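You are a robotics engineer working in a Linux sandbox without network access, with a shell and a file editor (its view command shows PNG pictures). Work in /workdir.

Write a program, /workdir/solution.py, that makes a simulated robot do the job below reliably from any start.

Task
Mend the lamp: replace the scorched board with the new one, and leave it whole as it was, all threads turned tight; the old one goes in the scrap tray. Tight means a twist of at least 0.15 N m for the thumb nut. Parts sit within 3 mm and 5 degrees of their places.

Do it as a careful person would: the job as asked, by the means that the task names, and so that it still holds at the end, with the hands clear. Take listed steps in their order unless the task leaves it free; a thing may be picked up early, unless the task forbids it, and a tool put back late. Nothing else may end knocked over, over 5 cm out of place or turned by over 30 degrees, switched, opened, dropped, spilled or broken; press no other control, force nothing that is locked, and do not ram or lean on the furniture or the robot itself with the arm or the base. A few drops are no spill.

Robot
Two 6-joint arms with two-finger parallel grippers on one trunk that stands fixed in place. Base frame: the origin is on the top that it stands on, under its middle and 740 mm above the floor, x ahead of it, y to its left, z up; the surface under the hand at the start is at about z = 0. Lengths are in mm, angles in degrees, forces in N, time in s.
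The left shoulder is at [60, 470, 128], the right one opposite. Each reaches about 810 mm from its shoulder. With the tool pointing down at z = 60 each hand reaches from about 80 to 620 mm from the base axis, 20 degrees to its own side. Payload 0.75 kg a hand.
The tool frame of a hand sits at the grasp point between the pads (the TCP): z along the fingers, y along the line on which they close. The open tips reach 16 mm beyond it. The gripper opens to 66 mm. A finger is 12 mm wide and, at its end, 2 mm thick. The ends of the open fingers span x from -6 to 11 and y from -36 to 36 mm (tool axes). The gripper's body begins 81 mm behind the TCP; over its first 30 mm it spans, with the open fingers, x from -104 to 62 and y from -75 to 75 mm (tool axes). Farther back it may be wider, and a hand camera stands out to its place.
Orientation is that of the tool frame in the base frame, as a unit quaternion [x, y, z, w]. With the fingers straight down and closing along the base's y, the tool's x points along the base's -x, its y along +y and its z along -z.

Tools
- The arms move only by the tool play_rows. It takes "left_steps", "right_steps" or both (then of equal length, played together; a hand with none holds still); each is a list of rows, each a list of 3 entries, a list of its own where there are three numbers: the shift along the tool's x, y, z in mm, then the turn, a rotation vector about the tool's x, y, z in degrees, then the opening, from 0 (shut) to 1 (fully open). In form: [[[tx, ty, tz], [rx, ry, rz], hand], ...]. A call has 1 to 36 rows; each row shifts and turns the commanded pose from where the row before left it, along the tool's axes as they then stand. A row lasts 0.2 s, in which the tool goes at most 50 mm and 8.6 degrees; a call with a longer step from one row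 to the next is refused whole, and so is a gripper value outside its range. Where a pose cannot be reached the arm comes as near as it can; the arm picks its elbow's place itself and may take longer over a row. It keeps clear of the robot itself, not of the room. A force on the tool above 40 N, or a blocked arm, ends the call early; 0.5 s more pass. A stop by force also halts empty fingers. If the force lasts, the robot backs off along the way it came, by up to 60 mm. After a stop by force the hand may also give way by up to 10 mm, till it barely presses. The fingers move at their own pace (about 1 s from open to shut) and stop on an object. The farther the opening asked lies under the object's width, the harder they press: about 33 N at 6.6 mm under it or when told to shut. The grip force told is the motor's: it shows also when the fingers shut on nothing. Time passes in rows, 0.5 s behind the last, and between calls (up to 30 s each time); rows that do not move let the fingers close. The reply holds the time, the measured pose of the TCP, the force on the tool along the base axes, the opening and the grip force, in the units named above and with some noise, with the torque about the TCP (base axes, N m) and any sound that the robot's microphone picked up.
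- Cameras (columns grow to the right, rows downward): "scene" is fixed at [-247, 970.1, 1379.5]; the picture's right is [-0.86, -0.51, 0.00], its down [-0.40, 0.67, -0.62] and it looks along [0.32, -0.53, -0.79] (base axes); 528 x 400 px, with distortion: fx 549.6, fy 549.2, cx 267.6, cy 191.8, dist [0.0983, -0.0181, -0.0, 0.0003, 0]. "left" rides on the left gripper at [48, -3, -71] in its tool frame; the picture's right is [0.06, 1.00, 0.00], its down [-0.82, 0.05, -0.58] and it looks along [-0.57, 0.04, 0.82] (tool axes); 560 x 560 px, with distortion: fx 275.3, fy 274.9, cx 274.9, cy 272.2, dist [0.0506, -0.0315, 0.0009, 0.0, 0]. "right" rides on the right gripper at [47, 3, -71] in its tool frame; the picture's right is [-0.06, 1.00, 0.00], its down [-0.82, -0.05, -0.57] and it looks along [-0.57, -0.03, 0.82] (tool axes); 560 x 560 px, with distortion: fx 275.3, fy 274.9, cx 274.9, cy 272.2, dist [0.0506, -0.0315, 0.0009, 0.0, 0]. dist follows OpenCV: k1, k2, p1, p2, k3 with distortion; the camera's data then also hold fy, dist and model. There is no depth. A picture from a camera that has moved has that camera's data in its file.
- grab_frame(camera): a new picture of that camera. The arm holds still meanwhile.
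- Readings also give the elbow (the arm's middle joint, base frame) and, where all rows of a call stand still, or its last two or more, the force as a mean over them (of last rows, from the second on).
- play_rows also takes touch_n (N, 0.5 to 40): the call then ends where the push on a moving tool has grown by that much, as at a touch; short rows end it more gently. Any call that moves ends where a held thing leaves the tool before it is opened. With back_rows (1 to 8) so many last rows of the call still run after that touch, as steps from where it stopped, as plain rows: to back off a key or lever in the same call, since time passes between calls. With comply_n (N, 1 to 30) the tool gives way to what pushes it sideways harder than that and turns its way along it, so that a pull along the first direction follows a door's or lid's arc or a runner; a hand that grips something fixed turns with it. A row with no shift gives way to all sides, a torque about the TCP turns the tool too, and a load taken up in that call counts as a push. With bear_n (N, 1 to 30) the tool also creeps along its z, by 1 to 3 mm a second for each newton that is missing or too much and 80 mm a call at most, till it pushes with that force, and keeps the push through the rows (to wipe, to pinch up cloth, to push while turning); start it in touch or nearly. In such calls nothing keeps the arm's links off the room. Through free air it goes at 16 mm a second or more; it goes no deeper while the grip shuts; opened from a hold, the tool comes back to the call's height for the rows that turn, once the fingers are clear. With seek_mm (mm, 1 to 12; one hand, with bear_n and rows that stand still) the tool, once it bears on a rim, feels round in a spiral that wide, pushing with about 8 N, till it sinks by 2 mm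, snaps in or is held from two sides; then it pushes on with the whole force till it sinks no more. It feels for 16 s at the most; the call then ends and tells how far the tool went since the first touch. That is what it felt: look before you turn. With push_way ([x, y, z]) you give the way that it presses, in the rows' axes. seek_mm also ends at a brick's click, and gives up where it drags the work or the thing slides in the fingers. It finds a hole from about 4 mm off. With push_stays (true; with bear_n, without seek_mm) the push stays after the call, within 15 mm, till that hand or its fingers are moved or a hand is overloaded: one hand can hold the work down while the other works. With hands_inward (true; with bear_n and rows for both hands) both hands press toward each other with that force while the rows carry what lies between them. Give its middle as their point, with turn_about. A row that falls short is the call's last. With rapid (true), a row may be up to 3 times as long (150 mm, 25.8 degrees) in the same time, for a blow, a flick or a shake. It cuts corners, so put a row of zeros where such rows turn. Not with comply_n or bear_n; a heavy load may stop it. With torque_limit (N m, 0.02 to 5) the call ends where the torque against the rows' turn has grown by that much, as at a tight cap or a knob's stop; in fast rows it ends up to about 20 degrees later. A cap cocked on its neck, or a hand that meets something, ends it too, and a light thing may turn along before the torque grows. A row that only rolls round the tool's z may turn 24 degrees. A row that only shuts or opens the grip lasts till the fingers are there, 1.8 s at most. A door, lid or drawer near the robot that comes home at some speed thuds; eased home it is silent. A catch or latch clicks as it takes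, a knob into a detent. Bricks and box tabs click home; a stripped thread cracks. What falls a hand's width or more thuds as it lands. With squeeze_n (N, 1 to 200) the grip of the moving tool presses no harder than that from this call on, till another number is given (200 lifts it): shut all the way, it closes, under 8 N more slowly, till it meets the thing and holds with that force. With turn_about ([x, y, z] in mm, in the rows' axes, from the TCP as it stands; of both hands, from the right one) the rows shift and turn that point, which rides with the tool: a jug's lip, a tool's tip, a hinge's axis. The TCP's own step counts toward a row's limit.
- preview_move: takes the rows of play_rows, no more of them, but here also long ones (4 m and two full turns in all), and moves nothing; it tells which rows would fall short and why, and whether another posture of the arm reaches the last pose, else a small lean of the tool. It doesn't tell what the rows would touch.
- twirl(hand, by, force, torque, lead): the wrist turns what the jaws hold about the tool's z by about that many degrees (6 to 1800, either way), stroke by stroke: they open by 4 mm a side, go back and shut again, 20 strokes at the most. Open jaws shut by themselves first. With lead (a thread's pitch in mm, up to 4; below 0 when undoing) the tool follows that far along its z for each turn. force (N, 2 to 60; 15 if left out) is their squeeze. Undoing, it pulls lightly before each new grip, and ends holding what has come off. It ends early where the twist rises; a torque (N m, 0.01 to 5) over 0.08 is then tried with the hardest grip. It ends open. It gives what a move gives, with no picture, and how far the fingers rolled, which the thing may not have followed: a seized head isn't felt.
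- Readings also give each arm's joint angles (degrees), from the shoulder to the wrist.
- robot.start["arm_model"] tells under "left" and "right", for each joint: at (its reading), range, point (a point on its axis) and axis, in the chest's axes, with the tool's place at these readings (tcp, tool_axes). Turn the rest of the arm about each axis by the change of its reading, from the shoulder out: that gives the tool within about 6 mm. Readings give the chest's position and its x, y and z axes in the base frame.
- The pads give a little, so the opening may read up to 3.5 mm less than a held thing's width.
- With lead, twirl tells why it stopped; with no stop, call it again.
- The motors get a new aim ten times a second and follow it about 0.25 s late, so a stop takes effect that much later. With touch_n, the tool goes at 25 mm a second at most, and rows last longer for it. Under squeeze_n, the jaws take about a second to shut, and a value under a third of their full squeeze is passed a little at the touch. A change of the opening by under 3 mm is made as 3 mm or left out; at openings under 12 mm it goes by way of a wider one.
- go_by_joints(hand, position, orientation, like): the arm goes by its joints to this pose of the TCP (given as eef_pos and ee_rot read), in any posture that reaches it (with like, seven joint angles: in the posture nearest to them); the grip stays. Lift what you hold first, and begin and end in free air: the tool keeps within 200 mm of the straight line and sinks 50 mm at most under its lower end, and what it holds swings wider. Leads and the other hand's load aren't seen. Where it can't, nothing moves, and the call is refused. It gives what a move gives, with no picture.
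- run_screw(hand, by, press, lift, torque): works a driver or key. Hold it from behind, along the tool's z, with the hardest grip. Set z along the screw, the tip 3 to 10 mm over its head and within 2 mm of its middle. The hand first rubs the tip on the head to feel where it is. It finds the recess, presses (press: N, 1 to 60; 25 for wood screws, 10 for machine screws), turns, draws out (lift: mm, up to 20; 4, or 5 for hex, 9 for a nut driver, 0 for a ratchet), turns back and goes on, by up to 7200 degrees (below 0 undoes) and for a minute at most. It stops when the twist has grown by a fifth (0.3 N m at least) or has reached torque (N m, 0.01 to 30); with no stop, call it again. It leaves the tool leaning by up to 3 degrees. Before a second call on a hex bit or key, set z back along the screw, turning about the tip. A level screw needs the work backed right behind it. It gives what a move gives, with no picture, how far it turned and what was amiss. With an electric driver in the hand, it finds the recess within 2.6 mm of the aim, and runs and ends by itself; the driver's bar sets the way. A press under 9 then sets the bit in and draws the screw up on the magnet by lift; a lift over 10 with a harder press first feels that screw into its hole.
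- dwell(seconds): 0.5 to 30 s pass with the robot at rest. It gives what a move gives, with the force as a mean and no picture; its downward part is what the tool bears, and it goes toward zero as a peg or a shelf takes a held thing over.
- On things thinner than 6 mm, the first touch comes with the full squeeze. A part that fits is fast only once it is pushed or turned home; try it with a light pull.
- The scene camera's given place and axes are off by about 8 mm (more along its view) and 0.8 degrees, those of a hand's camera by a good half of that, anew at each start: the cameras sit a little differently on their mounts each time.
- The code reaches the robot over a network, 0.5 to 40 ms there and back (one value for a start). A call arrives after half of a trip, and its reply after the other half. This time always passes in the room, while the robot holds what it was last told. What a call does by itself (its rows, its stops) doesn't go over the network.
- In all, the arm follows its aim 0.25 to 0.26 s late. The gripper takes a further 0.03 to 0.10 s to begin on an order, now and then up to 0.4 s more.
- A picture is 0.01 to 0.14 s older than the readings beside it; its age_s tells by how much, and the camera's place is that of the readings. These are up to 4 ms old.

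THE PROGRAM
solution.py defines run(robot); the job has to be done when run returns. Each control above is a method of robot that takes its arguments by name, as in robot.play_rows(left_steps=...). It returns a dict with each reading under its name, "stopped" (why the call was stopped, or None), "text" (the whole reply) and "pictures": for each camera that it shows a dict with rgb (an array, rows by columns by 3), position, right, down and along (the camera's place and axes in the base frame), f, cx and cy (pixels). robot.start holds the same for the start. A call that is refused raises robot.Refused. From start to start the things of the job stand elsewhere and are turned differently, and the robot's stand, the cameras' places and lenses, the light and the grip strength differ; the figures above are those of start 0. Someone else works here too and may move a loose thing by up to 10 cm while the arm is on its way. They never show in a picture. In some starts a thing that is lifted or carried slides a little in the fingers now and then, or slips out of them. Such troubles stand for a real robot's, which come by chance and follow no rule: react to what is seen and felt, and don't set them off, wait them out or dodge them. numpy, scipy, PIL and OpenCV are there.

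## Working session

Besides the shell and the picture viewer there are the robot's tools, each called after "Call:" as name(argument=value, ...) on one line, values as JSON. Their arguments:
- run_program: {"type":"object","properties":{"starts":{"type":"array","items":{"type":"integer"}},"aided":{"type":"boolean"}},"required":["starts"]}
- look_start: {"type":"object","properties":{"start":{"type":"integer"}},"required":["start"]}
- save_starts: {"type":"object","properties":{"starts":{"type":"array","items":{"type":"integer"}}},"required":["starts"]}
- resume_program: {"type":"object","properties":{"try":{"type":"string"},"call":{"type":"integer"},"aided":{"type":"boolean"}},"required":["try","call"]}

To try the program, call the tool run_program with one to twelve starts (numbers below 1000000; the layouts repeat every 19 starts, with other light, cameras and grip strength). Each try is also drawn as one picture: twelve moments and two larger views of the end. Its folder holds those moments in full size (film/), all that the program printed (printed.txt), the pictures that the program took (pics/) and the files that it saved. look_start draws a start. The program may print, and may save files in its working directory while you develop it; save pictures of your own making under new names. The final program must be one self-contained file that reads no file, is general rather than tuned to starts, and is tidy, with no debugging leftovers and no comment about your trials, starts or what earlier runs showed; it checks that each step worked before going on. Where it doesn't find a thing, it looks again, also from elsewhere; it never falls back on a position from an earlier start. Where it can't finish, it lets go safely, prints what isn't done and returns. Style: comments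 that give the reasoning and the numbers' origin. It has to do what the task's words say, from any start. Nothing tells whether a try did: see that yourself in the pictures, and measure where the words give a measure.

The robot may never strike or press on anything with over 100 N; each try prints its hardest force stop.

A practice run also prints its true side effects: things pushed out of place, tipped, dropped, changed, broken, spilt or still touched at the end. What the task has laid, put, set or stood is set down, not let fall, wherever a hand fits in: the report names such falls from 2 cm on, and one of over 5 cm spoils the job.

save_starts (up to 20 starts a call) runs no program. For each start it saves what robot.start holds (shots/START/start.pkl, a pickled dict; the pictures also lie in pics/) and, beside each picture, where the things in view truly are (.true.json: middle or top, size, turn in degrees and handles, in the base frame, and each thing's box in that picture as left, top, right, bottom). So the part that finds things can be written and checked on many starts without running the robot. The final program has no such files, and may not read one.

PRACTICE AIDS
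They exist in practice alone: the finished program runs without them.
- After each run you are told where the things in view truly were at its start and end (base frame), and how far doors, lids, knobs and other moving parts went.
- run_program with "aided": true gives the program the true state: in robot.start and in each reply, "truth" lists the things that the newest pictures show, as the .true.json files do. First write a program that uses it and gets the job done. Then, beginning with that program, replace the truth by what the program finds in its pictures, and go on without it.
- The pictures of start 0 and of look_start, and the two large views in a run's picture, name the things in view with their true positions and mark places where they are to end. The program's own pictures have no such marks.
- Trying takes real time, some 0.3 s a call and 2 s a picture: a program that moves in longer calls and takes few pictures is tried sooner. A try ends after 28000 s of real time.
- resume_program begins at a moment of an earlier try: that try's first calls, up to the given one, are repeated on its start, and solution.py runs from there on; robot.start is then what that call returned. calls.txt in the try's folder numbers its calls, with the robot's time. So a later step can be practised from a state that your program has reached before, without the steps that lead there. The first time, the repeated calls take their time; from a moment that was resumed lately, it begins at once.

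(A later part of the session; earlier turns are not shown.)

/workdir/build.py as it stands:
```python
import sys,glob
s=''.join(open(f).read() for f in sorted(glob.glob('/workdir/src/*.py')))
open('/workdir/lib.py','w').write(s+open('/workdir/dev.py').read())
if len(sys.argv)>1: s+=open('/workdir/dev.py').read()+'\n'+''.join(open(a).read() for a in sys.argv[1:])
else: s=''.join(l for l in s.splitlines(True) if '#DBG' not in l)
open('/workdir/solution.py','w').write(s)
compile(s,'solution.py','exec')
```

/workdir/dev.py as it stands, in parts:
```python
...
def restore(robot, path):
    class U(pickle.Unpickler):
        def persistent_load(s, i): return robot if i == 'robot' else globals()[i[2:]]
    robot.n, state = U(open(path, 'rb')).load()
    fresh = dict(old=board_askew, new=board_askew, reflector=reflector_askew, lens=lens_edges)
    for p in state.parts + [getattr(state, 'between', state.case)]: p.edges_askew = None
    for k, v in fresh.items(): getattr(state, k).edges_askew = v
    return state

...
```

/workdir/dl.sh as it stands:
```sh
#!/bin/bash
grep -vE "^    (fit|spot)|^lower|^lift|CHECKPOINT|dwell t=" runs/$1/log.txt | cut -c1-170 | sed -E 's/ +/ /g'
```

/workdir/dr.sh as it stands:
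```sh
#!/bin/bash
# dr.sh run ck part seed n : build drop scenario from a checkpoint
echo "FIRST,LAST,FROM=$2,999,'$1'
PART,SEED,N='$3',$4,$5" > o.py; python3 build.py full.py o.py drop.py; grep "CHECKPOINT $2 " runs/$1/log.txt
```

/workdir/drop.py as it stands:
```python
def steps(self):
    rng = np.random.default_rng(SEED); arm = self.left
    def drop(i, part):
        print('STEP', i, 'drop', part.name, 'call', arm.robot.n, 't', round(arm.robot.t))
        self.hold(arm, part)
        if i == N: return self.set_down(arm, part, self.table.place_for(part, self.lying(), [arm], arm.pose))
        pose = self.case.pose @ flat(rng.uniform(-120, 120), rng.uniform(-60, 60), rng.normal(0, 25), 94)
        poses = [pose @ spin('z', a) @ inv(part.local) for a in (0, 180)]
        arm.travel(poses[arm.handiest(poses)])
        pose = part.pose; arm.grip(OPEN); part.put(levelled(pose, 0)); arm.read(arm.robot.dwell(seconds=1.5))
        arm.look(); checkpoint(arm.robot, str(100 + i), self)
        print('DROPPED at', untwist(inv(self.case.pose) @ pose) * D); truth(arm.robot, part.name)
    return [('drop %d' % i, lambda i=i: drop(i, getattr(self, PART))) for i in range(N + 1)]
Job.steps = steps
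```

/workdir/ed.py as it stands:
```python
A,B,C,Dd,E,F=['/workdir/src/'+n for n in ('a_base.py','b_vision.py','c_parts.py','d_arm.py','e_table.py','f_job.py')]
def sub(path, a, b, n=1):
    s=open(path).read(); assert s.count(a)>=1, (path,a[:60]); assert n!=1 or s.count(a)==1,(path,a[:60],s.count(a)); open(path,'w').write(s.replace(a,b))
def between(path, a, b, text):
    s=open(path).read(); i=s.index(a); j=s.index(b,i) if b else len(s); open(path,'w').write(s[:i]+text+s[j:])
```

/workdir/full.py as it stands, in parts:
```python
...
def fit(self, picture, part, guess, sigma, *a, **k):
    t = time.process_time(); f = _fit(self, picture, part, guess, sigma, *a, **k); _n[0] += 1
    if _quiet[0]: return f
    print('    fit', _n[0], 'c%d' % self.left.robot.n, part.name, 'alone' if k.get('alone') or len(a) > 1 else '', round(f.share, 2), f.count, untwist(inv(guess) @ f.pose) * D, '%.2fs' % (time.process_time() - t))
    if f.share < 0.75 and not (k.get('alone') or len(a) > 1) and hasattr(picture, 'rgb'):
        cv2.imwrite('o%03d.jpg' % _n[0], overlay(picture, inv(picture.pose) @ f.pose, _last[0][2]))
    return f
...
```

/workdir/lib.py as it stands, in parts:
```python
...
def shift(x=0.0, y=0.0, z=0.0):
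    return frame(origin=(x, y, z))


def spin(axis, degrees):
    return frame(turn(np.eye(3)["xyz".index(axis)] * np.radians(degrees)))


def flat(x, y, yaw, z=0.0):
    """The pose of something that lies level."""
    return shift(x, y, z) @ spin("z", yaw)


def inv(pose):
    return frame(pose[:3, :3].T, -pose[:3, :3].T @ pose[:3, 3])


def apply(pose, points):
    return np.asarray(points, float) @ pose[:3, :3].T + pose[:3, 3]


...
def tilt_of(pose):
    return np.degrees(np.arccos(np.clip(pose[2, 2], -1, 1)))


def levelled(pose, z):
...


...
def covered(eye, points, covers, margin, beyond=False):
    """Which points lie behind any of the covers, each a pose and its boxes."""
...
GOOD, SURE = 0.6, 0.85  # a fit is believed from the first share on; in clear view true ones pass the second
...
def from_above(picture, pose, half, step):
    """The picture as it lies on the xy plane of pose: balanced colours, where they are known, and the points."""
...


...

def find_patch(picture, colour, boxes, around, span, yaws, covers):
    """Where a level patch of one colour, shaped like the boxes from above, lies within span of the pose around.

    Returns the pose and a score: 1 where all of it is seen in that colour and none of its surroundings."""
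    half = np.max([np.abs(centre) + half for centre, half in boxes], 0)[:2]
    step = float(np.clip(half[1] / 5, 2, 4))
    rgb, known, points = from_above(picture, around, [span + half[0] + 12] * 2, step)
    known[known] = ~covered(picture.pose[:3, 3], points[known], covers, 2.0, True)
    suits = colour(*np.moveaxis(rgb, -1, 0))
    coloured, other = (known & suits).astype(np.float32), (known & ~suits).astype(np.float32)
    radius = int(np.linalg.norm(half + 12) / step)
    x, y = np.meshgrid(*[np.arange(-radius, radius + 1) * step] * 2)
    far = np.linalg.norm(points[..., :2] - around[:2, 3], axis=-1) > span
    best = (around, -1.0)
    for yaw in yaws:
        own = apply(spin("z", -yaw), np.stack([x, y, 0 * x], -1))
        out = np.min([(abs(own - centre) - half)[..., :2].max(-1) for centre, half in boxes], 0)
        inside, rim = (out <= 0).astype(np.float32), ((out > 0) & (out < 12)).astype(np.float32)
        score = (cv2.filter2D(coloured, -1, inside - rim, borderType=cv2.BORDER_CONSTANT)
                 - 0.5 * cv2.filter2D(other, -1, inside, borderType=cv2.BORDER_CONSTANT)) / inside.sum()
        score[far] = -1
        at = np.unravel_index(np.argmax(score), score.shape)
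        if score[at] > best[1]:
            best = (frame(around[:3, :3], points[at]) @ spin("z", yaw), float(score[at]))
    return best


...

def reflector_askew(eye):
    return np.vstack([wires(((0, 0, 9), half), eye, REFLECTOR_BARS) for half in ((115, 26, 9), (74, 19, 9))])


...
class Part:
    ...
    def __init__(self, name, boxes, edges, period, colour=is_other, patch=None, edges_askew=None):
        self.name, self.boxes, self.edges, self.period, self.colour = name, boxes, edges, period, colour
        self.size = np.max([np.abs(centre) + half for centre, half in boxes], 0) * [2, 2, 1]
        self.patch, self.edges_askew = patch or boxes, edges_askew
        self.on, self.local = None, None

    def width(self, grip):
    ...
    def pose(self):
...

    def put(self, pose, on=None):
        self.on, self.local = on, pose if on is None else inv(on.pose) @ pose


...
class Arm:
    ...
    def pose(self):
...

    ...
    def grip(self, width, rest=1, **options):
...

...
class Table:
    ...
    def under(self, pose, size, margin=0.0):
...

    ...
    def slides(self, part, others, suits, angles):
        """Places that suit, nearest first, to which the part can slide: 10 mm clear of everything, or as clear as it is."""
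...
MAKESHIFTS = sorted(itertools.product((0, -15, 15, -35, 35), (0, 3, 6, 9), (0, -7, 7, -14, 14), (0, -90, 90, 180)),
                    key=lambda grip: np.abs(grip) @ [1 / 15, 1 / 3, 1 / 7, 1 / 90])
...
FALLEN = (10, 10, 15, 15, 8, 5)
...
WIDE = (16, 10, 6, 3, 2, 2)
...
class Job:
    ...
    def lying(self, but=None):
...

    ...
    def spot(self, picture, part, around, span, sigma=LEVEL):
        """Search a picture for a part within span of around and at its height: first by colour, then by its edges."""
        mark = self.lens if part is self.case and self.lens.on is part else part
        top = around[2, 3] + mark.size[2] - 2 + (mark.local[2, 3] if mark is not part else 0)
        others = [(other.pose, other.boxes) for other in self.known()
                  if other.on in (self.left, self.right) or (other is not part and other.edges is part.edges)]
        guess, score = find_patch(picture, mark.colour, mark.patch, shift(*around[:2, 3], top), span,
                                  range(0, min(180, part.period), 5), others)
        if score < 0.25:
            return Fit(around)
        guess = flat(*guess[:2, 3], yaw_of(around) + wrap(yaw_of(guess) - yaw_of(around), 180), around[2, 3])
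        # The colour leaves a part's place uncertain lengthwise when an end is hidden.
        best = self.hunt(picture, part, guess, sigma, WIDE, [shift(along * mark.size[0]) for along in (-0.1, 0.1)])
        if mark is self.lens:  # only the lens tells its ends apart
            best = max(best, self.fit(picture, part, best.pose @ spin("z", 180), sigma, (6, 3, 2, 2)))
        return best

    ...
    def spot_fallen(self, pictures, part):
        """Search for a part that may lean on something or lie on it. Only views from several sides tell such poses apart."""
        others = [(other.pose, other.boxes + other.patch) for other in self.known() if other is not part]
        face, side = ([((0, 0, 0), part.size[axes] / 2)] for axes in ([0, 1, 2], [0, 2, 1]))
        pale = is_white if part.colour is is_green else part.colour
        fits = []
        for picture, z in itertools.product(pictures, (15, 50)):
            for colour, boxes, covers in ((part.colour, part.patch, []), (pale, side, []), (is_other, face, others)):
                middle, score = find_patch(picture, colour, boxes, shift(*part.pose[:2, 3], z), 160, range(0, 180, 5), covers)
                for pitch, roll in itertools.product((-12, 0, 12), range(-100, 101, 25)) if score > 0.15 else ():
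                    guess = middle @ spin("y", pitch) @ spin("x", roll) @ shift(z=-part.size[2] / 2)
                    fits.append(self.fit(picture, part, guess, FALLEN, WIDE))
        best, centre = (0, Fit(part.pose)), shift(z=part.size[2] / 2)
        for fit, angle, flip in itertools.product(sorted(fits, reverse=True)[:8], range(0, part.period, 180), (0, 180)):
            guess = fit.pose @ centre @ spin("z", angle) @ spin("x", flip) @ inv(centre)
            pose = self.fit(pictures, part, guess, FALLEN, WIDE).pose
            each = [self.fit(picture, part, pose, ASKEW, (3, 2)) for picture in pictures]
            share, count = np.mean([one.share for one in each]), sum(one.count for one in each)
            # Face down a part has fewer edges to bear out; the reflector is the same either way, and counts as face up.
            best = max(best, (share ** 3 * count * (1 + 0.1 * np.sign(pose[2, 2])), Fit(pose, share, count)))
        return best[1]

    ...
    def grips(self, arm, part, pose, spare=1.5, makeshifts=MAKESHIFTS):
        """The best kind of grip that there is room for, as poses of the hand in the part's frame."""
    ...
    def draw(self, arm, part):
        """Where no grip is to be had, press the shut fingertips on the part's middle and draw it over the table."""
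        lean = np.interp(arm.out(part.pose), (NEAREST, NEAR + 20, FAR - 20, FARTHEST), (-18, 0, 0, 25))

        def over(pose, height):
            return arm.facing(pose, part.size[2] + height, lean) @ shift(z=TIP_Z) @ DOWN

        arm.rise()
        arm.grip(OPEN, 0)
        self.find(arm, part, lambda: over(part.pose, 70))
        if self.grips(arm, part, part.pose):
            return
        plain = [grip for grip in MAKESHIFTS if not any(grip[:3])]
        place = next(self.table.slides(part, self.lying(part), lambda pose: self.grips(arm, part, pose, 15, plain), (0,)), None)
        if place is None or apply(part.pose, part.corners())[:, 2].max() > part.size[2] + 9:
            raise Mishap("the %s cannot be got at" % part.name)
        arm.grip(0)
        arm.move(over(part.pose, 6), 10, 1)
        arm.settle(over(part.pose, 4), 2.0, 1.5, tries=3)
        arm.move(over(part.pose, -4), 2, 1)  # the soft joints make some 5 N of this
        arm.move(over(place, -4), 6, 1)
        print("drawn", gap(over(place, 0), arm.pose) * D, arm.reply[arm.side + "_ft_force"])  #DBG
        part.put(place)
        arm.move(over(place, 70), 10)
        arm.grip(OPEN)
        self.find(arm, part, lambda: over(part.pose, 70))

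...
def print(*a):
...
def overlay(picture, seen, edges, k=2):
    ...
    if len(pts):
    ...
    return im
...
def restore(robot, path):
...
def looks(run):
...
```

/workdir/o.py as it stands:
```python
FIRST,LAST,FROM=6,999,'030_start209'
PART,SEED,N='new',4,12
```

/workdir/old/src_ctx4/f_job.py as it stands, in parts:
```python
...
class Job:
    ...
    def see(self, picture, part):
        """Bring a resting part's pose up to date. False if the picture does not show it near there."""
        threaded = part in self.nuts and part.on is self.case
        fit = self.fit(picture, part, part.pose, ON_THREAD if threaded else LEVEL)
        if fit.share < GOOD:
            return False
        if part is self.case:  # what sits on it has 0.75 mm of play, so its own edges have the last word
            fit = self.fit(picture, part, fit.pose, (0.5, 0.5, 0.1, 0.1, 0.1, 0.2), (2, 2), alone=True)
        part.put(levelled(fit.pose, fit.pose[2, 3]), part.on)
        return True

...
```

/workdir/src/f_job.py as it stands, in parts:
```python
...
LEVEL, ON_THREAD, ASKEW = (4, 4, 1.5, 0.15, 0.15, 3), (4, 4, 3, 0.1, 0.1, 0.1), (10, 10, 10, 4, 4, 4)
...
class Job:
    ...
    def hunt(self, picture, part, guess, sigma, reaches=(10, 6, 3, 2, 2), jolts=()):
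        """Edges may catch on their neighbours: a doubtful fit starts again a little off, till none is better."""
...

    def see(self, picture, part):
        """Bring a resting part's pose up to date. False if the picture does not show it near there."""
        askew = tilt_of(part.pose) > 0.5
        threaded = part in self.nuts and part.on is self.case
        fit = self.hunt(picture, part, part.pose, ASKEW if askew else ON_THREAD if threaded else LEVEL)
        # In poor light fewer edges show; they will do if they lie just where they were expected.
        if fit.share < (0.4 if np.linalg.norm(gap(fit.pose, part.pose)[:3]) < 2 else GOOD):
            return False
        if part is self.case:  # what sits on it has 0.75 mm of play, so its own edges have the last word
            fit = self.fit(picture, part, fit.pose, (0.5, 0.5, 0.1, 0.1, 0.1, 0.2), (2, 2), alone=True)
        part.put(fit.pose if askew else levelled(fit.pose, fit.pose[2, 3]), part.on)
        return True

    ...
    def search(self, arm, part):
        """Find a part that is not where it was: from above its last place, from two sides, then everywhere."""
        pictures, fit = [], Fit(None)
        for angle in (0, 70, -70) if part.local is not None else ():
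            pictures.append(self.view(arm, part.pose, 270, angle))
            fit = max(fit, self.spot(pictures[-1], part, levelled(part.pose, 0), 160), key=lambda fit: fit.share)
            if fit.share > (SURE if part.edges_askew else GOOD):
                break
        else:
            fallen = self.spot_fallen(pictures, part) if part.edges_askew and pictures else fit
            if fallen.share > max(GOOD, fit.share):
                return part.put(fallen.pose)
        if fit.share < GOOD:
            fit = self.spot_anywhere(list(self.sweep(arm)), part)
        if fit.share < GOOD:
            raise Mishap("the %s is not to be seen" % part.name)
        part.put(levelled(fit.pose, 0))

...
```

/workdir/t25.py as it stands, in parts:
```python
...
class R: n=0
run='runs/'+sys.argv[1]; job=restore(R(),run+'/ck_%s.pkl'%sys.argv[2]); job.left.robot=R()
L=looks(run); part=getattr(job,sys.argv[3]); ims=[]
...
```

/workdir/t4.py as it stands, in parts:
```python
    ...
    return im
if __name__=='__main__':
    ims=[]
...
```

View /workdir/v/a.png

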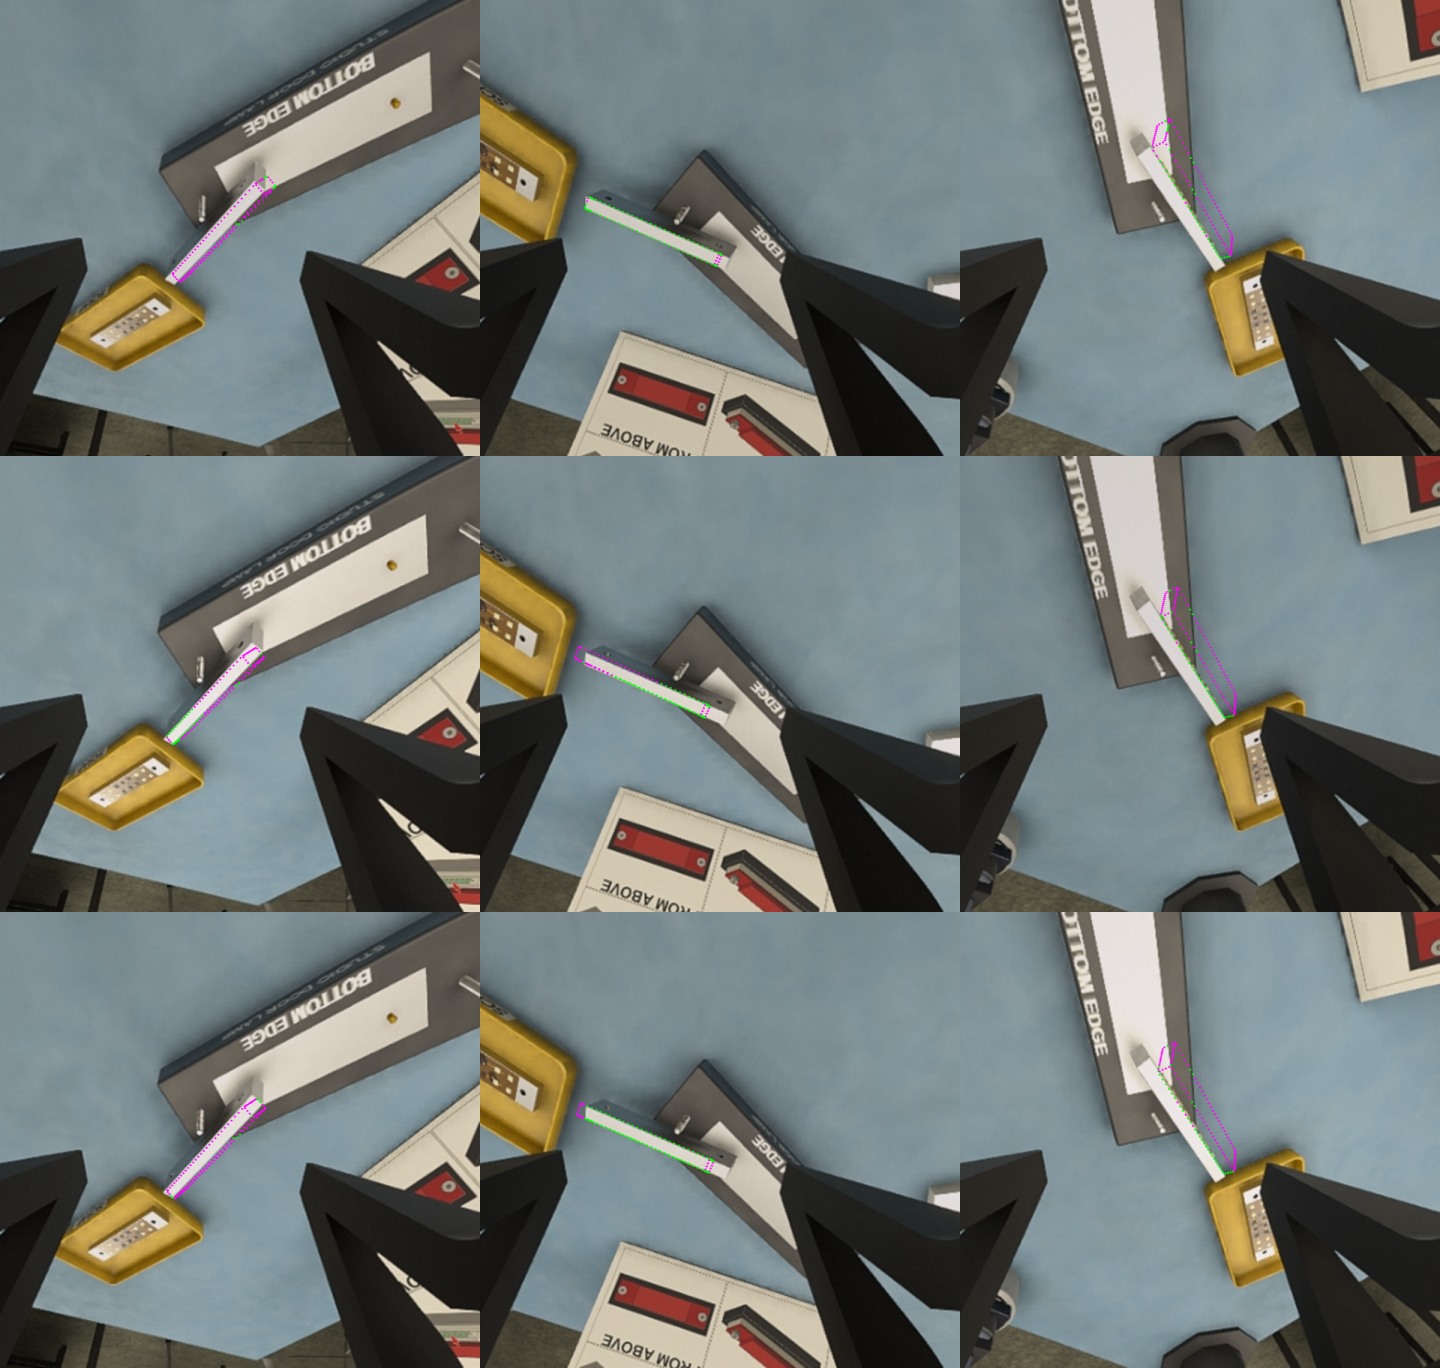

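```bash
cd /workdir && ls -d runs/03* | tr '\n' ' '; grep -c "fallen c" runs/03[1-7]*/log.txt; cat > t26.py <<'E'
# t26.py [part of runs]: offline spot_fallen on every recorded drop
from lib import *
import sys,re,glob
from multiprocessing import Pool
class R: n=0
def cases():
    out=[]
    for log in sorted(glob.glob('runs/0[3-9]*/log.txt')):
        run=log[:-8]; ck=None; seen=set()
        for l in open(log):
            m=re.match(r'CHECKPOINT (\d+) ',l)
            if m: ck=run+'/ck_%s.pkl'%m.group(1)
            m=re.match(r'\s+fallen c(\d+) (new board|scorched board|lens|reflector)',l)
            if m and ck and ck not in seen: seen.add(ck); out.append((run,ck,int(m.group(1)),m.group(2)))
    return out
def one(c):
    run,ck,n,name=c
    job=restore(R(),ck); job.left.robot=R(); part=[p for p in job.parts if p.name==name][0]
    P=[p for p in looks(run) if p.n<=n][-3:]
    for p in P: p.balance=job.left.balance
    tr=[t for p in P for t in p.truth if 'centre' in t and part.name in t['name']]
    if not tr: return '%s %d no truth'%(run,n)
    tr=tr[-1]; part.put(flat(tr['centre'][0]+20,tr['centre'][1]-20,0)); t=time.time()
    f=job.spot_fallen(P,part); c=apply(f.pose,(0,0,part.size[2]/2)); e=np.linalg.norm(c-tr['centre']); tl=tilt_of(f.pose)
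    ok=e<7 and (abs(tl-tr['tilt'])<12 or (name=='reflector' and abs(180-tl-tr['tilt'])<12)) and f.share>GOOD
    cv2.imwrite('v/f_%s_%d.jpg'%(run[5:8],n),np.hstack([overlay(p,inv(p.pose)@f.pose,part.edges_askew)[:760,200:1000] for p in P]))
    return '%s %s %d %s %.2f %d err %.1f tilt %d truth %s %s %.0fs'%('ok ' if ok else 'BAD',run[5:],n,name,f.share,f.count,e,tl,tr['centre'],tr['tilt'],time.time()-t)
if __name__=='__main__':
    cv2.setNumThreads(1)
    with Pool(2) as p:
        for r in p.imap(one,[c for c in cases() if len(sys.argv)<2 or any(a in c[0] for a in sys.argv[1:])]): print(r,flush=True)
E
OMP_NUM_THREADS=1 OPENBLAS_NUM_THREADS=1 timeout 560 python3 t26.py
```

```text
runs/030_start198 runs/030_start199 runs/030_start200 runs/030_start201 runs/030_start202 runs/030_start203 runs/030_start204 runs/030_start205 runs/030_start206 runs/030_start207 runs/030_start208 runs/030_start209 runs/031_start207 runs/032_start207 runs/033_start207 runs/034_start209 runs/035_start209 runs/036_start209 runs/037_start209 runs/031_start207/log.txt:1
runs/032_start207/log.txt:10
runs/033_start207/log.txt:10
runs/034_start209/log.txt:1
runs/035_start209/log.txt:7
runs/036_start209/log.txt:1
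runs/037_start209/log.txt:6
ok  031_start207 404 reflector 0.86 872 err 5.2 tilt 44 truth [294.0, 237.0, 25.0] 45 13s
ok  032_start207 493 reflector 0.88 885 err 5.1 tilt 45 truth [239.0, 0.0, 25.0] 135 11s
ok  032_start207 550 reflector 0.90 927 err 5.9 tilt 15 truth [266.0, 19.0, 48.0] 165 12s
ok  032_start207 584 reflector 0.91 948 err 5.1 tilt 44 truth [310.0, 221.0, 25.0] 135 13s
ok  032_start207 633 reflector 0.83 757 err 6.4 tilt 89 truth [360.0, 142.0, 26.0] 90 11s
ok  033_start207 701 reflector 0.87 905 err 5.5 tilt 15 truth [250.0, 160.0, 48.0] 15 12s
ok  033_start207 735 reflector 0.78 928 err 5.6 tilt 11 truth [282.0, 213.0, 45.0] 12 14s
ok  033_start207 772 reflector 0.73 687 err 3.9 tilt 89 truth [187.0, 165.0, 26.0] 90 11s
ok  033_start207 881 reflector 0.89 981 err 6.8 tilt 19 truth [342.0, 45.0, 39.0] 20 12s
ok  033_start207 1105 reflector 0.88 982 err 6.1 tilt 18 truth [350.0, 167.0, 45.0] 19 13s
ok  033_start207 1185 reflector 0.91 939 err 5.9 tilt 44 truth [327.0, 186.0, 25.0] 45 12s
ok  033_start207 1221 reflector 0.92 971 err 5.3 tilt 11 truth [301.0, 4.0, 47.0] 12 14s
BAD 034_start209 459 lens 0.97 552 err 108.0 tilt 177 truth [302.0, 117.0, 101.0] 0 14s
BAD 037_start209 344 new board 0.53 232 err 34.2 tilt 59 truth [321.0, 4.0, 49.0] 87 9s
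```

```bash
cd /workdir && cp -r src old/src_ctx7a && python3 - <<'E'
from ed import *
between(B, 'def find_patch(', '    radius = int(', '''def find_patch(pictures, colour, boxes, around, span, yaws, covers):
    """Where a level patch of one colour, shaped like the boxes from above, lies within span of the pose around.

    Returns the pose and a score: 1 where all of it is seen in that colour and none of its surroundings."""
    half = np.max([np.abs(centre) + half for centre, half in boxes], 0)[:2]
    step = float(np.clip(half[1] / 5, 2, 4))
    votes = []
    for picture in pictures:
        rgb, known, points = from_above(picture, around, [span + half[0] + 12] * 2, step)
        known[known] = ~covered(picture.pose[:3, 3], points[known], covers, 2.0, True)
        suits = colour(*np.moveaxis(rgb, -1, 0))
        votes.append([known & suits, known & ~suits])
    coloured, other = np.mean(votes, 0, np.float32)
''')
sub(F, 'find_patch(picture, mark.colour,', 'find_patch([picture], mark.colour,')
between(F, '        fits = []\n        for picture, z in itertools', '        best, centre = (0, Fit', '''        fits = []
        for colour, boxes, covers in ((part.colour, part.patch, []), (pale, side, []), (is_other, face, others)):
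            patches = [find_patch(pictures, colour, boxes, shift(*part.pose[:2, 3], z), 160, range(0, 180, 5), covers)
                       for z in range(10, 85, 12)]
            for middle, _ in sorted(patches, key=lambda patch: patch[1])[-2:]:
                for pitch, roll in itertools.product((-12, 0, 12), range(-100, 101, 25)):
                    guess = middle @ shift(z=-8) @ spin("y", pitch) @ spin("x", roll) @ shift(z=-part.size[2] / 2)
                    fits.append(self.fit(pictures, part, guess, FALLEN, WIDE))
''')
E
grep -n "find_patch" *.py src/*.py | grep -v "^lib\|^solution" | head; python3 build.py full.py o.py drop.py; OMP_NUM_THREADS=1 OPENBLAS_NUM_THREADS=1 timeout 560 python3 t26.py
```

```text
src/b_vision.py:228:def find_patch(pictures, colour, boxes, around, span, yaws, covers):
src/f_job.py:112:        guess, score = find_patch([picture], mark.colour, mark.patch, shift(*around[:2, 3], top), span,
src/f_job.py:150:            patches = [find_patch(pictures, colour, boxes, shift(*part.pose[:2, 3], z), 160, range(0, 180, 5), covers)
ok  031_start207 404 reflector 0.86 872 err 5.2 tilt 44 truth [294.0, 237.0, 25.0] 45 14s
ok  032_start207 493 reflector 0.88 885 err 5.1 tilt 45 truth [239.0, 0.0, 25.0] 135 15s
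ok  032_start207 550 reflector 0.90 924 err 5.9 tilt 15 truth [266.0, 19.0, 48.0] 165 14s
ok  032_start207 584 reflector 0.91 945 err 5.1 tilt 44 truth [310.0, 221.0, 25.0] 135 15s
ok  032_start207 633 reflector 0.82 756 err 6.4 tilt 89 truth [360.0, 142.0, 26.0] 90 14s
ok  033_start207 701 reflector 0.87 905 err 5.5 tilt 15 truth [250.0, 160.0, 48.0] 15 14s
ok  033_start207 735 reflector 0.78 927 err 5.6 tilt 11 truth [282.0, 213.0, 45.0] 12 13s
ok  033_start207 772 reflector 0.73 689 err 3.9 tilt 89 truth [187.0, 165.0, 26.0] 90 14s
ok  033_start207 881 reflector 0.89 981 err 6.8 tilt 19 truth [342.0, 45.0, 39.0] 20 14s
ok  033_start207 1105 reflector 0.88 982 err 6.1 tilt 18 truth [350.0, 167.0, 45.0] 19 15s
ok  033_start207 1185 reflector 0.91 939 err 5.9 tilt 44 truth [327.0, 186.0, 25.0] 45 16s
ok  033_start207 1221 reflector 0.92 970 err 5.3 tilt 11 truth [301.0, 4.0, 47.0] 12 14s
BAD 034_start209 459 lens 0.97 548 err 108.0 tilt 178 truth [302.0, 117.0, 101.0] 0 20s
ok  037_start209 344 new board 0.81 346 err 3.4 tilt 87 truth [321.0, 4.0, 49.0] 87 12s
```

```bash
cd /workdir && ./dr.sh 037_start209 100 new 5 12
```

```text
CHECKPOINT 100 call 332 t 468.4
```

Call:
resume_program(try="037_start209", call=332, aided=true)

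```text
start 209: the program ran to its end; ended at 886 s after 282 calls; force stops 0; side effects: none; picture: runs/038_start209/film.png
truly, at the start (base frame, mm): lamp case middle [359.0, 108.0, 33.0], turned -120.0 degrees; new board middle [205.0, 326.0, 6.0], turned 113.0 degrees; lamp reflector middle [359.0, 108.0, 41.0], turned -120.0 degrees; lamp lens middle [359.0, 108.0, 57.0], turned -120.0 degrees; thumb nut middle [411.0, 197.0, 63.0], turned -120.0 degrees; thumb nut middle [306.0, 19.0, 63.0], turned -120.0 degrees; scrap tray top [315.0, -210.0, 4.0], turned -109.0 degrees; scrap tray middle [315.0, -210.0, 14.0], turned -109.0 degrees; leaflet middle [613.0, 164.0, 133.0], turned -91.0 degrees
truly, at the end (base frame, mm): lamp case middle [356.0, 110.0, 33.0], turned -120.0 degrees; new board middle [373.0, 15.0, 15.0], turned 55.0 degrees; lamp reflector middle [281.0, 373.0, 9.0], turned -60.0 degrees; lamp lens middle [451.0, 474.0, 8.0], turned 60.0 degrees; thumb nut middle [330.0, 523.0, 8.0], turned -170.0 degrees; thumb nut middle [332.0, 453.0, 8.0], turned -179.0 degrees; scorched board middle [316.0, -209.0, 10.0], turned -109.0 degrees; scrap tray top [315.0, -210.0, 4.0], turned -109.0 degrees; scrap tray middle [315.0, -210.0, 14.0], turned -109.0 degrees
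```

```bash
cd /workdir && ./dl.sh 038_start209; grep -E "^    (fit|spot)" runs/038_start209/log.txt | sed -n 1,60p | cut -c1-130
```

```text
STEP 0 drop new board call 332 t 0
 fallen c344 new board 0.85 357 [318.84 1.18 47.7 ] 85.7 87.3 11.55s
 truth new board [321.0, 4.0, 49.0] 86.0 87 
 fallen c381 new board 0.66 318 [210. 8.24 13.58] 86.3 90.0 11.18s
 truth new board [212.0, 11.0, 15.0] 87.0 90 
DROPPED at [ 72.68 37.35 93.35 0.29 0.17 173.81]
 truth new board [373.0, 15.0, 15.0] 55.0 90 
STEP 1 drop new board call 420 t 616
 fallen c432 new board 0.54 249 [377.25 8.08 17.39] 55.3 61.4 10.66s
 truth new board [373.0, 15.0, 15.0] 55.0 90 
Could not drop 1: the new board is not to be seen.
STEP 1 drop new board call 450 t 666
 fallen c462 new board 0.76 297 [371.55 11.53 13.17] 54.7 89.6 10.72s
 truth new board [373.0, 15.0, 15.0] 55.0 90 
Could not drop 1: the fingers have no room at the new board.
STEP 1 drop new board call 489 t 727
Could not drop 1: the fingers have no room at the new board.
STEP 1 drop new board call 517 t 761
Could not drop 1: the fingers have no room at the new board.
STEP 1 drop new board call 545 t 795
Could not drop 1: the fingers have no room at the new board.
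STEP 1 drop new board call 584 t 848
Could not drop 1: the fingers have no room at the new board.
Not done: drop 1; drop 2; drop 3; drop 4; drop 5; drop 6; drop 7; drop 8; drop 9; drop 10; drop 11; drop 12.
END call 614 t 886.3
    fit 7 c337 new board 0.02 4 [ 0.28  0.75  0.07 -0.   -0.   -0.3 ] 0.09s
    fit 246 c348 new board 0.86 113 [ 2.11 -7.82  3.95 -9.11 -0.03 -0.24] 0.14s
    fit 283 c354 new board 0.83 112 [-7.6   0.11 -0.11 -2.    0.07 -1.65] 0.39s
    fit 296 c356 new board 0.94 95 [-2.45  4.35 -1.28  5.34 -0.01  1.92] 0.13s
    fit 309 c374 new board 0.04 48 [ 1.21 -1.94  0.24  0.    0.    0.21] 0.20s
    fit 548 c385 new board 0.83 163 [-0.26  1.27 -1.59  0.1  -0.25  0.79] 0.16s
    fit 561 c391 new board 0.86 114 [-5.86 -7.21  1.69 -2.32  0.18 -0.95] 0.14s
    fit 562 c393 new board 0.86 58 [-1.46  2.9  -0.19  0.66  0.04  0.55] 0.01s
    fit 569 c408 new board 0.99 225 [ 5.88  1.97  0.76 -0.01  0.02  3.09] 0.10s
    fit 570 c410 new board 0.99 214 [-0.11  0.18  0.04 -0.01  0.09  0.01] 0.01s
    fit 571 c413 new board 0.99 196 [-0.24  0.1   0.01 -0.19  0.22  0.03] 0.01s
    fit 584 c425 new board 0.2 32 [-0.51 -9.22  0.56  0.    0.    1.53] 0.15s
    fit 823 c455 new board 0.25 34 [ 1.22 -9.1   0.33  0.    0.    1.59] 0.15s
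    fit 1062 c466 new board 0.65 66 [ 1.93 -3.75  1.12  0.99  0.02  0.04] 0.14s
    fit 1063 c472 new board 0.86 113 [-2.14 -0.63 -2.28 -0.92  0.07 -0.33] 0.01s
    fit 1064 c478 new board 0.98 133 [-2.89 -0.26 -2.    5.59  0.35 -4.85] 0.01s
    fit 1077 c484 new board 0.66 76 [ 3.79  5.07  2.11 -2.81 -1.17  3.72] 0.14s
    fit 1078 c494 new board 0.86 114 [-5.88 -4.21 -0.72 -1.01  0.92  0.5 ] 0.01s
    fit 1103 c500 new board 0.67 79 [ 5.71  4.75  0.86  0.62 -0.76 -0.16] 0.29s
    fit 1128 c506 new board 0.8 122 [-5.23 -3.74 -0.46 -1.39  0.8  -0.58] 0.29s
    fit 1129 c512 new board 0.98 125 [ 1.24 -0.92 -2.18  5.79  0.39 -3.48] 0.01s
    fit 1154 c522 new board 0.66 77 [ 3.79  4.88  2.87 -3.97 -1.4   3.6 ] 0.26s
    fit 1155 c528 new board 0.86 114 [-6.22 -4.65 -1.41 -0.76  1.02  0.78] 0.01s
    fit 1180 c534 new board 0.67 80 [ 6.04  5.02  1.18  0.27 -0.77 -0.31] 0.27s
    fit 1205 c540 new board 0.78 121 [-5.22 -4.2  -0.71 -1.03  0.82 -0.87] 0.26s
    fit 1218 c550 new board 0.94 84 [ 9.24 -0.87 -2.21  5.41  0.06  1.9 ] 0.15s
    fit 1219 c555 new board 0.94 75 [-0.01 -0.75 -0.42  0.99 -0.02  0.34] 0.01s
    fit 1256 c562 new board 0.84 115 [-8.74  3.08 -0.08  2.41  0.03 -2.38] 0.42s
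    fit 1257 c567 new board 0.98 99 [ 0.93 -1.63 -0.84  2.04  0.28 -2.92] 0.01s
    fit 1282 c573 new board 0.67 72 [ 4.18  4.69  3.72 -8.15 -2.14  2.78] 0.26s
    fit 1283 c579 new board 0.86 114 [-6.03 -4.02 -1.24 -1.07  1.42  0.75] 0.01s
    fit 1296 c589 new board 0.68 79 [ 5.46  4.51  1.54 -0.39 -0.76  0.45] 0.15s
    fit 1297 c595 new board 0.86 114 [-5.86 -4.46 -0.86 -1.25  0.76  0.42] 0.01s
    fit 1334 c601 new board 0.67 79 [ 5.78  4.48  0.66  1.13 -0.73 -0.21] 0.41s
    fit 1347 c607 new board 0.98 129 [-4.48 -5.77 -1.88  3.95  1.03 -4.85] 0.15s
```

```bash
cd /workdir && python3 - <<'E'
from ed import *
between(F, '    def see(self, picture, part):', '        # In poor light fewer edges show', '''    def see(self, picture, part):
        """Bring a resting part's pose up to date. False if the picture does not show it near there."""
        if tilt_of(part.pose) > 0.5:  # one view does not fix a pose that may be anyhow, so the earlier ones join in
            views = part.views + [picture]
            pose = self.fit(views, part, part.pose, ASKEW, (6, 3, 2, 2)).pose
            part.put(pose, views=views)
            return self.fit(picture, part, pose, ASKEW, (2,)).share > 0.5
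        fit = self.hunt(picture, part, part.pose, ON_THREAD if part in self.nuts and part.on is self.case else LEVEL)
''')
sub(F, "part.put(fit.pose if askew else levelled(fit.pose, fit.pose[2, 3]), part.on)", "part.put(levelled(fit.pose, fit.pose[2, 3]), part.on)")
sub(F, "return part.put(fallen.pose)", "return part.put(fallen.pose, views=pictures)")
sub(C, '''        self.on, self.local = None, None
''', '''        self.on, self.local, self.views = None, None, []
''')
sub(C, '''    def put(self, pose, on=None):
        self.on, self.local = on, pose if on is None else inv(on.pose) @ pose
''', '''    def put(self, pose, on=None, views=()):
        """Note where the part is now, and which pictures show it there."""
        self.on, self.local, self.views = on, pose if on is None else inv(on.pose) @ pose, list(views)
''')
sub('dev.py', "p.edges_askew = None", "p.edges_askew = None; p.views = getattr(p, 'views', [])")
E
grep -n "\.put(" src/f_job.py; ./dr.sh 038_start209 100 new 6 12
```

```text
45:        self.between.put(shift(250))
98:            part.put(pose, views=views)
106:        part.put(levelled(fit.pose, fit.pose[2, 3]), part.on)
180:                return part.put(fallen.pose, views=pictures)
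185:        part.put(levelled(fit.pose, 0))
213:                part.put(levelled(fit.pose, 0))
219:        part.put(pose)
230:        part.put(levelled(fit.pose, 0))
245:                part.put(levelled(fit.pose, 0))
275:        part.put(fit.pose, arm)
323:        part.put(place)
355:        part.put(arm.pose @ inv(start) @ part.pose, arm)
382:        part.put(place)
399:        part.put(levelled(pose, part.size[2] * face_down) @ spin("x", 180 * face_down))
431:        part.put(pose)
444:        part.put(place)
480:        part.put(case.pose @ seat, case)
483:            part.put(part.pose)
491:        nut.put(flat(*nut.pose[:2, 3], yaw_of(self.left.pose) + 180, nut.pose[2, 3]), self.case)
595:                case.put(levelled(arm.pose @ inv(grip), 0))
675:                        load.put(levelled(load.pose, 0))
CHECKPOINT 100 call 420 t 616.0
```

Call:
resume_program(try="038_start209", call=420, aided=true)

```text
start 209: the program ran to its end; ended at 844 s after 164 calls; force stops 0; side effects: none; picture: runs/039_start209/film.png
truly, at the start (base frame, mm): lamp case middle [359.0, 108.0, 33.0], turned -120.0 degrees; new board middle [205.0, 326.0, 6.0], turned 113.0 degrees; lamp reflector middle [359.0, 108.0, 41.0], turned -120.0 degrees; lamp lens middle [359.0, 108.0, 57.0], turned -120.0 degrees; thumb nut middle [411.0, 197.0, 63.0], turned -120.0 degrees; thumb nut middle [306.0, 19.0, 63.0], turned -120.0 degrees; scrap tray top [315.0, -210.0, 4.0], turned -109.0 degrees; scrap tray middle [315.0, -210.0, 14.0], turned -109.0 degrees; leaflet middle [613.0, 164.0, 133.0], turned -91.0 degrees
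truly, at the end (base frame, mm): lamp case middle [356.0, 110.0, 33.0], turned -120.0 degrees; new board middle [424.0, 105.0, 6.0], turned 58.0 degrees; lamp reflector middle [281.0, 373.0, 9.0], turned -60.0 degrees; lamp lens middle [451.0, 474.0, 8.0], turned 60.0 degrees; thumb nut middle [330.0, 523.0, 8.0], turned -170.0 degrees; thumb nut middle [332.0, 453.0, 8.0], turned -179.0 degrees; scorched board middle [316.0, -209.0, 10.0], turned -109.0 degrees; scrap tray top [315.0, -210.0, 4.0], turned -109.0 degrees; scrap tray middle [315.0, -210.0, 14.0], turned -109.0 degrees
```

```bash
cd /workdir && ./dl.sh 039_start209; grep -E "^    (fit|spot)" runs/039_start209/log.txt | sed -n 1,40p | cut -c1-130
```

```text
STEP 0 drop new board call 420 t 0
 fallen c432 new board 0.75 302 [371.8 11.26 12.16] 54.6 90.8 10.78s
 truth new board [373.0, 15.0, 15.0] 55.0 90 
Could not drop 0: the new board is not between the fingers.
STEP 0 drop new board call 449 t 665
DROPPED at [ 7.94 -18.75 92.66 -0.38 0.06 -63.83]
 truth new board [339.0, 111.0, 38.0] 176.0 0 
STEP 1 drop new board call 488 t 720
 fallen c500 new board 0.9 1041 [337.1 108. 36.55] 175.7 1.5 12.38s
 truth new board [339.0, 111.0, 38.0] 176.0 0 
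 [call 520] heard: thud
DROPPED at [-30.55 58.13 93.54 0.3 0.15 176.59]
 truth new board [424.0, 105.0, 6.0] 58.0 0 
STEP 2 drop new board call 522 t 778
Could not drop 2: the new board cannot be got at.
STEP 2 drop new board call 532 t 790
Could not drop 2: the new board cannot be got at.
STEP 2 drop new board call 542 t 800
Could not drop 2: the new board cannot be got at.
STEP 2 drop new board call 552 t 810
Could not drop 2: the new board cannot be got at.
STEP 2 drop new board call 562 t 820
Could not drop 2: the new board cannot be got at.
STEP 2 drop new board call 572 t 830
Could not drop 2: the new board cannot be got at.
Not done: drop 2; drop 3; drop 4; drop 5; drop 6; drop 7; drop 8; drop 9; drop 10; drop 11; drop 12.
END call 584 t 844.5
    fit 19 c425 new board 0.24 34 [ 1.72 -9.01  0.67  0.    0.    1.59] 0.23s
    fit 246 c436 new board  0.72 346 [ 0.12  0.04 -0.28  1.16  0.21  0.35] 0.03s
    fit 247 c436 new board  0.61 63 [ 0.72 -0.65  0.14  0.37 -0.15 -0.37] 0.00s
    fit 248 c442 new board  0.75 376 [-0.13  1.85 -0.65 -1.88 -0.04  0.07] 0.04s
    fit 249 c442 new board  0.81 99 [-6.72 -6.2  -0.82  0.67  0.01  0.24] 0.00s
    fit 250 c444 new board  0.75 436 [ 0.13  0.35 -0.04 -0.95 -0.13 -0.1 ] 0.04s
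    fit 251 c444 new board  0.44 52 [-3.05 -3.72 -0.25 -0.67  0.1  -0.02] 0.00s
    fit 252 c454 new board  0.8 502 [-0.2   0.07 -0.43  1.85  0.02 -0.06] 0.05s
    fit 253 c454 new board  0.95 75 [-0.34 -2.91  0.12 -0.23  0.05 -3.3 ] 0.00s
    fit 254 c456 new board  0.81 552 [-0.06  0.16 -0.08  0.02  0.06 -0.26] 0.06s
    fit 255 c456 new board  0.85 60 [-0.36 -2.33 -0.26 -0.02  0.11 -2.06] 0.00s
    fit 256 c473 new board 0.99 227 [ 0.78  0.2   0.11 -0.01  0.01 -0.38] 0.02s
    fit 257 c475 new board 0.99 209 [-0.01  0.06  0.13 -0.    0.01 -0.  ] 0.01s
    fit 258 c482 new board 0.98 188 [-0.09  0.27  0.03  0.27  0.23  0.03] 0.01s
    fit 277 c493 new board 0.41 41 [ 5.03  3.81  0.24  0.   -0.    0.33] 0.26s
    spot 294 c496 new board 0.3 32 [352.53  97.58   0.36] 178.3 0.0 0.35s
    spot 311 c498 new board 0.31 37 [355.71 107.66   0.05] 178.5 0.0 0.37s
    spot 320 c500 new board 0.47 53 [329.74  96.86   0.13] 174.5 0.0 0.24s
    fit 547 c504 new board  0.91 1297 [ 0.37 -0.11  1.07 -0.55 -0.56 -0.07] 0.04s
    fit 548 c504 new board  0.92 282 [ 0.23  0.01  0.22 -0.68  0.5   0.04] 0.00s
    fit 549 c510 new board  0.94 1580 [ 0.1  -0.09  0.22 -0.71  0.11  0.07] 0.05s
    fit 550 c510 new board  0.98 288 [ 0.16  0.02  0.46 -0.34  0.1   0.01] 0.00s
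    fit 551 c512 new board 0.99 214 [ 0.28  0.03  0.76 -0.    0.09 -0.04] 0.01s
    fit 552 c516 new board 0.99 193 [ 0.01 -0.23  0.17  0.07  0.06 -0.03] 0.01s
    fit 553 c527 new board 0.99 193 [-0.36  0.26  0.55  0.01  0.02  1.46] 0.02s
    fit 554 c537 new board 0.99 189 [-0.12 -0.11 -0.12  0.01  0.02  0.07] 0.01s
    fit 555 c547 new board 0.99 185 [-0.08 -0.01  0.02  0.01  0.03 -0.04] 0.01s
    fit 556 c557 new board 0.99 190 [ 0.04  0.2  -0.09  0.01  0.02 -0.05] 0.01s
    fit 557 c567 new board 0.99 184 [ 0.18 -0.09  0.15  0.01  0.02  0.09] 0.01s
    fit 558 c577 new board 0.99 188 [-0.15 -0.13  0.01  0.01  0.02 -0.02] 0.01s
```

```bash
cd /workdir && cat > t27.py <<'E'
from lib import *
class R: n=0
job=restore(R(),'runs/039_start209/ck_101.pkl'); job.left.robot=R(); part=job.new; arm=job.left
part.put(flat(422,102,58))
plain = [grip for grip in MAKESHIFTS if not any(grip[:3])]
for spare in (15,10,6):
    t=time.time(); p=next(job.table.slides(part, job.lying(part), lambda pose: job.grips(arm, part, pose, spare, plain), (0,)), None)
    print(spare, None if p is None else p[:2,3], time.time()-t)
room=job.table.room(job.lying(part)); im=np.dstack([np.clip(room*5+100,0,255)]*3).astype(np.uint8); im[room<=0,0]=255; im[job.table.under(part.pose,part.size)]=(0,255,0)
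cv2.imwrite('v/a.png',cv2.resize(im[::-1],None,fx=3,fy=3,interpolation=0))
E
python3 t27.py
```

```text
15 None 1.5959627628326416
10 [452.  82.] 0.09163403511047363
6 [442.  82.] 0.0570523738861084
```

View /workdir/v/a.png

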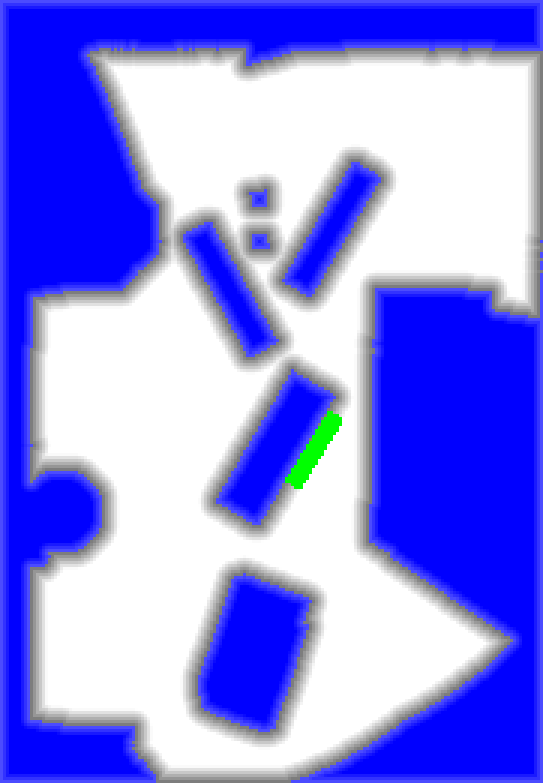

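```bash
cd /workdir && python3 - <<'E'
from ed import *
sub(F, '''        place = next(self.table.slides(part, self.lying(part), lambda pose: self.grips(arm, part, pose, 15, plain), (0,)), None)
''', '''        place = next((place for spare in (15, 8) for place in self.table.slides(
            part, self.lying(part), lambda pose: self.grips(arm, part, pose, spare, plain), (0,))), None)
''')
sub(F, "ASKEW, (2,)).share > 0.5", "ASKEW, (2,)).share > 0.4")
E
./dr.sh 039_start209 101 new 7 14
```

```text
CHECKPOINT 101 call 522 t 777.9
```

Call:
resume_program(try="039_start209", call=522, aided=true)

```text
start 209: the program ran to its end; ended at 1547 s after 552 calls; force stops 0; side effects: none; picture: runs/040_start209/film.png
truly, at the start (base frame, mm): lamp case middle [359.0, 108.0, 33.0], turned -120.0 degrees; new board middle [205.0, 326.0, 6.0], turned 113.0 degrees; lamp reflector middle [359.0, 108.0, 41.0], turned -120.0 degrees; lamp lens middle [359.0, 108.0, 57.0], turned -120.0 degrees; thumb nut middle [411.0, 197.0, 63.0], turned -120.0 degrees; thumb nut middle [306.0, 19.0, 63.0], turned -120.0 degrees; scrap tray top [315.0, -210.0, 4.0], turned -109.0 degrees; scrap tray middle [315.0, -210.0, 14.0], turned -109.0 degrees; leaflet middle [613.0, 164.0, 133.0], turned -91.0 degrees
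truly, at the end (base frame, mm): lamp case middle [357.0, 107.0, 33.0], turned -119.0 degrees; new board middle [325.0, 11.0, 38.0], turned 62.0 degrees; lamp reflector middle [277.0, 380.0, 9.0], turned -59.0 degrees; lamp lens middle [451.0, 474.0, 8.0], turned 60.0 degrees; thumb nut middle [330.0, 523.0, 8.0], turned -170.0 degrees; thumb nut middle [332.0, 453.0, 8.0], turned -179.0 degrees; scorched board middle [316.0, -209.0, 10.0], turned -109.0 degrees; scrap tray top [315.0, -210.0, 4.0], turned -109.0 degrees; scrap tray middle [315.0, -210.0, 14.0], turned -109.0 degrees
```

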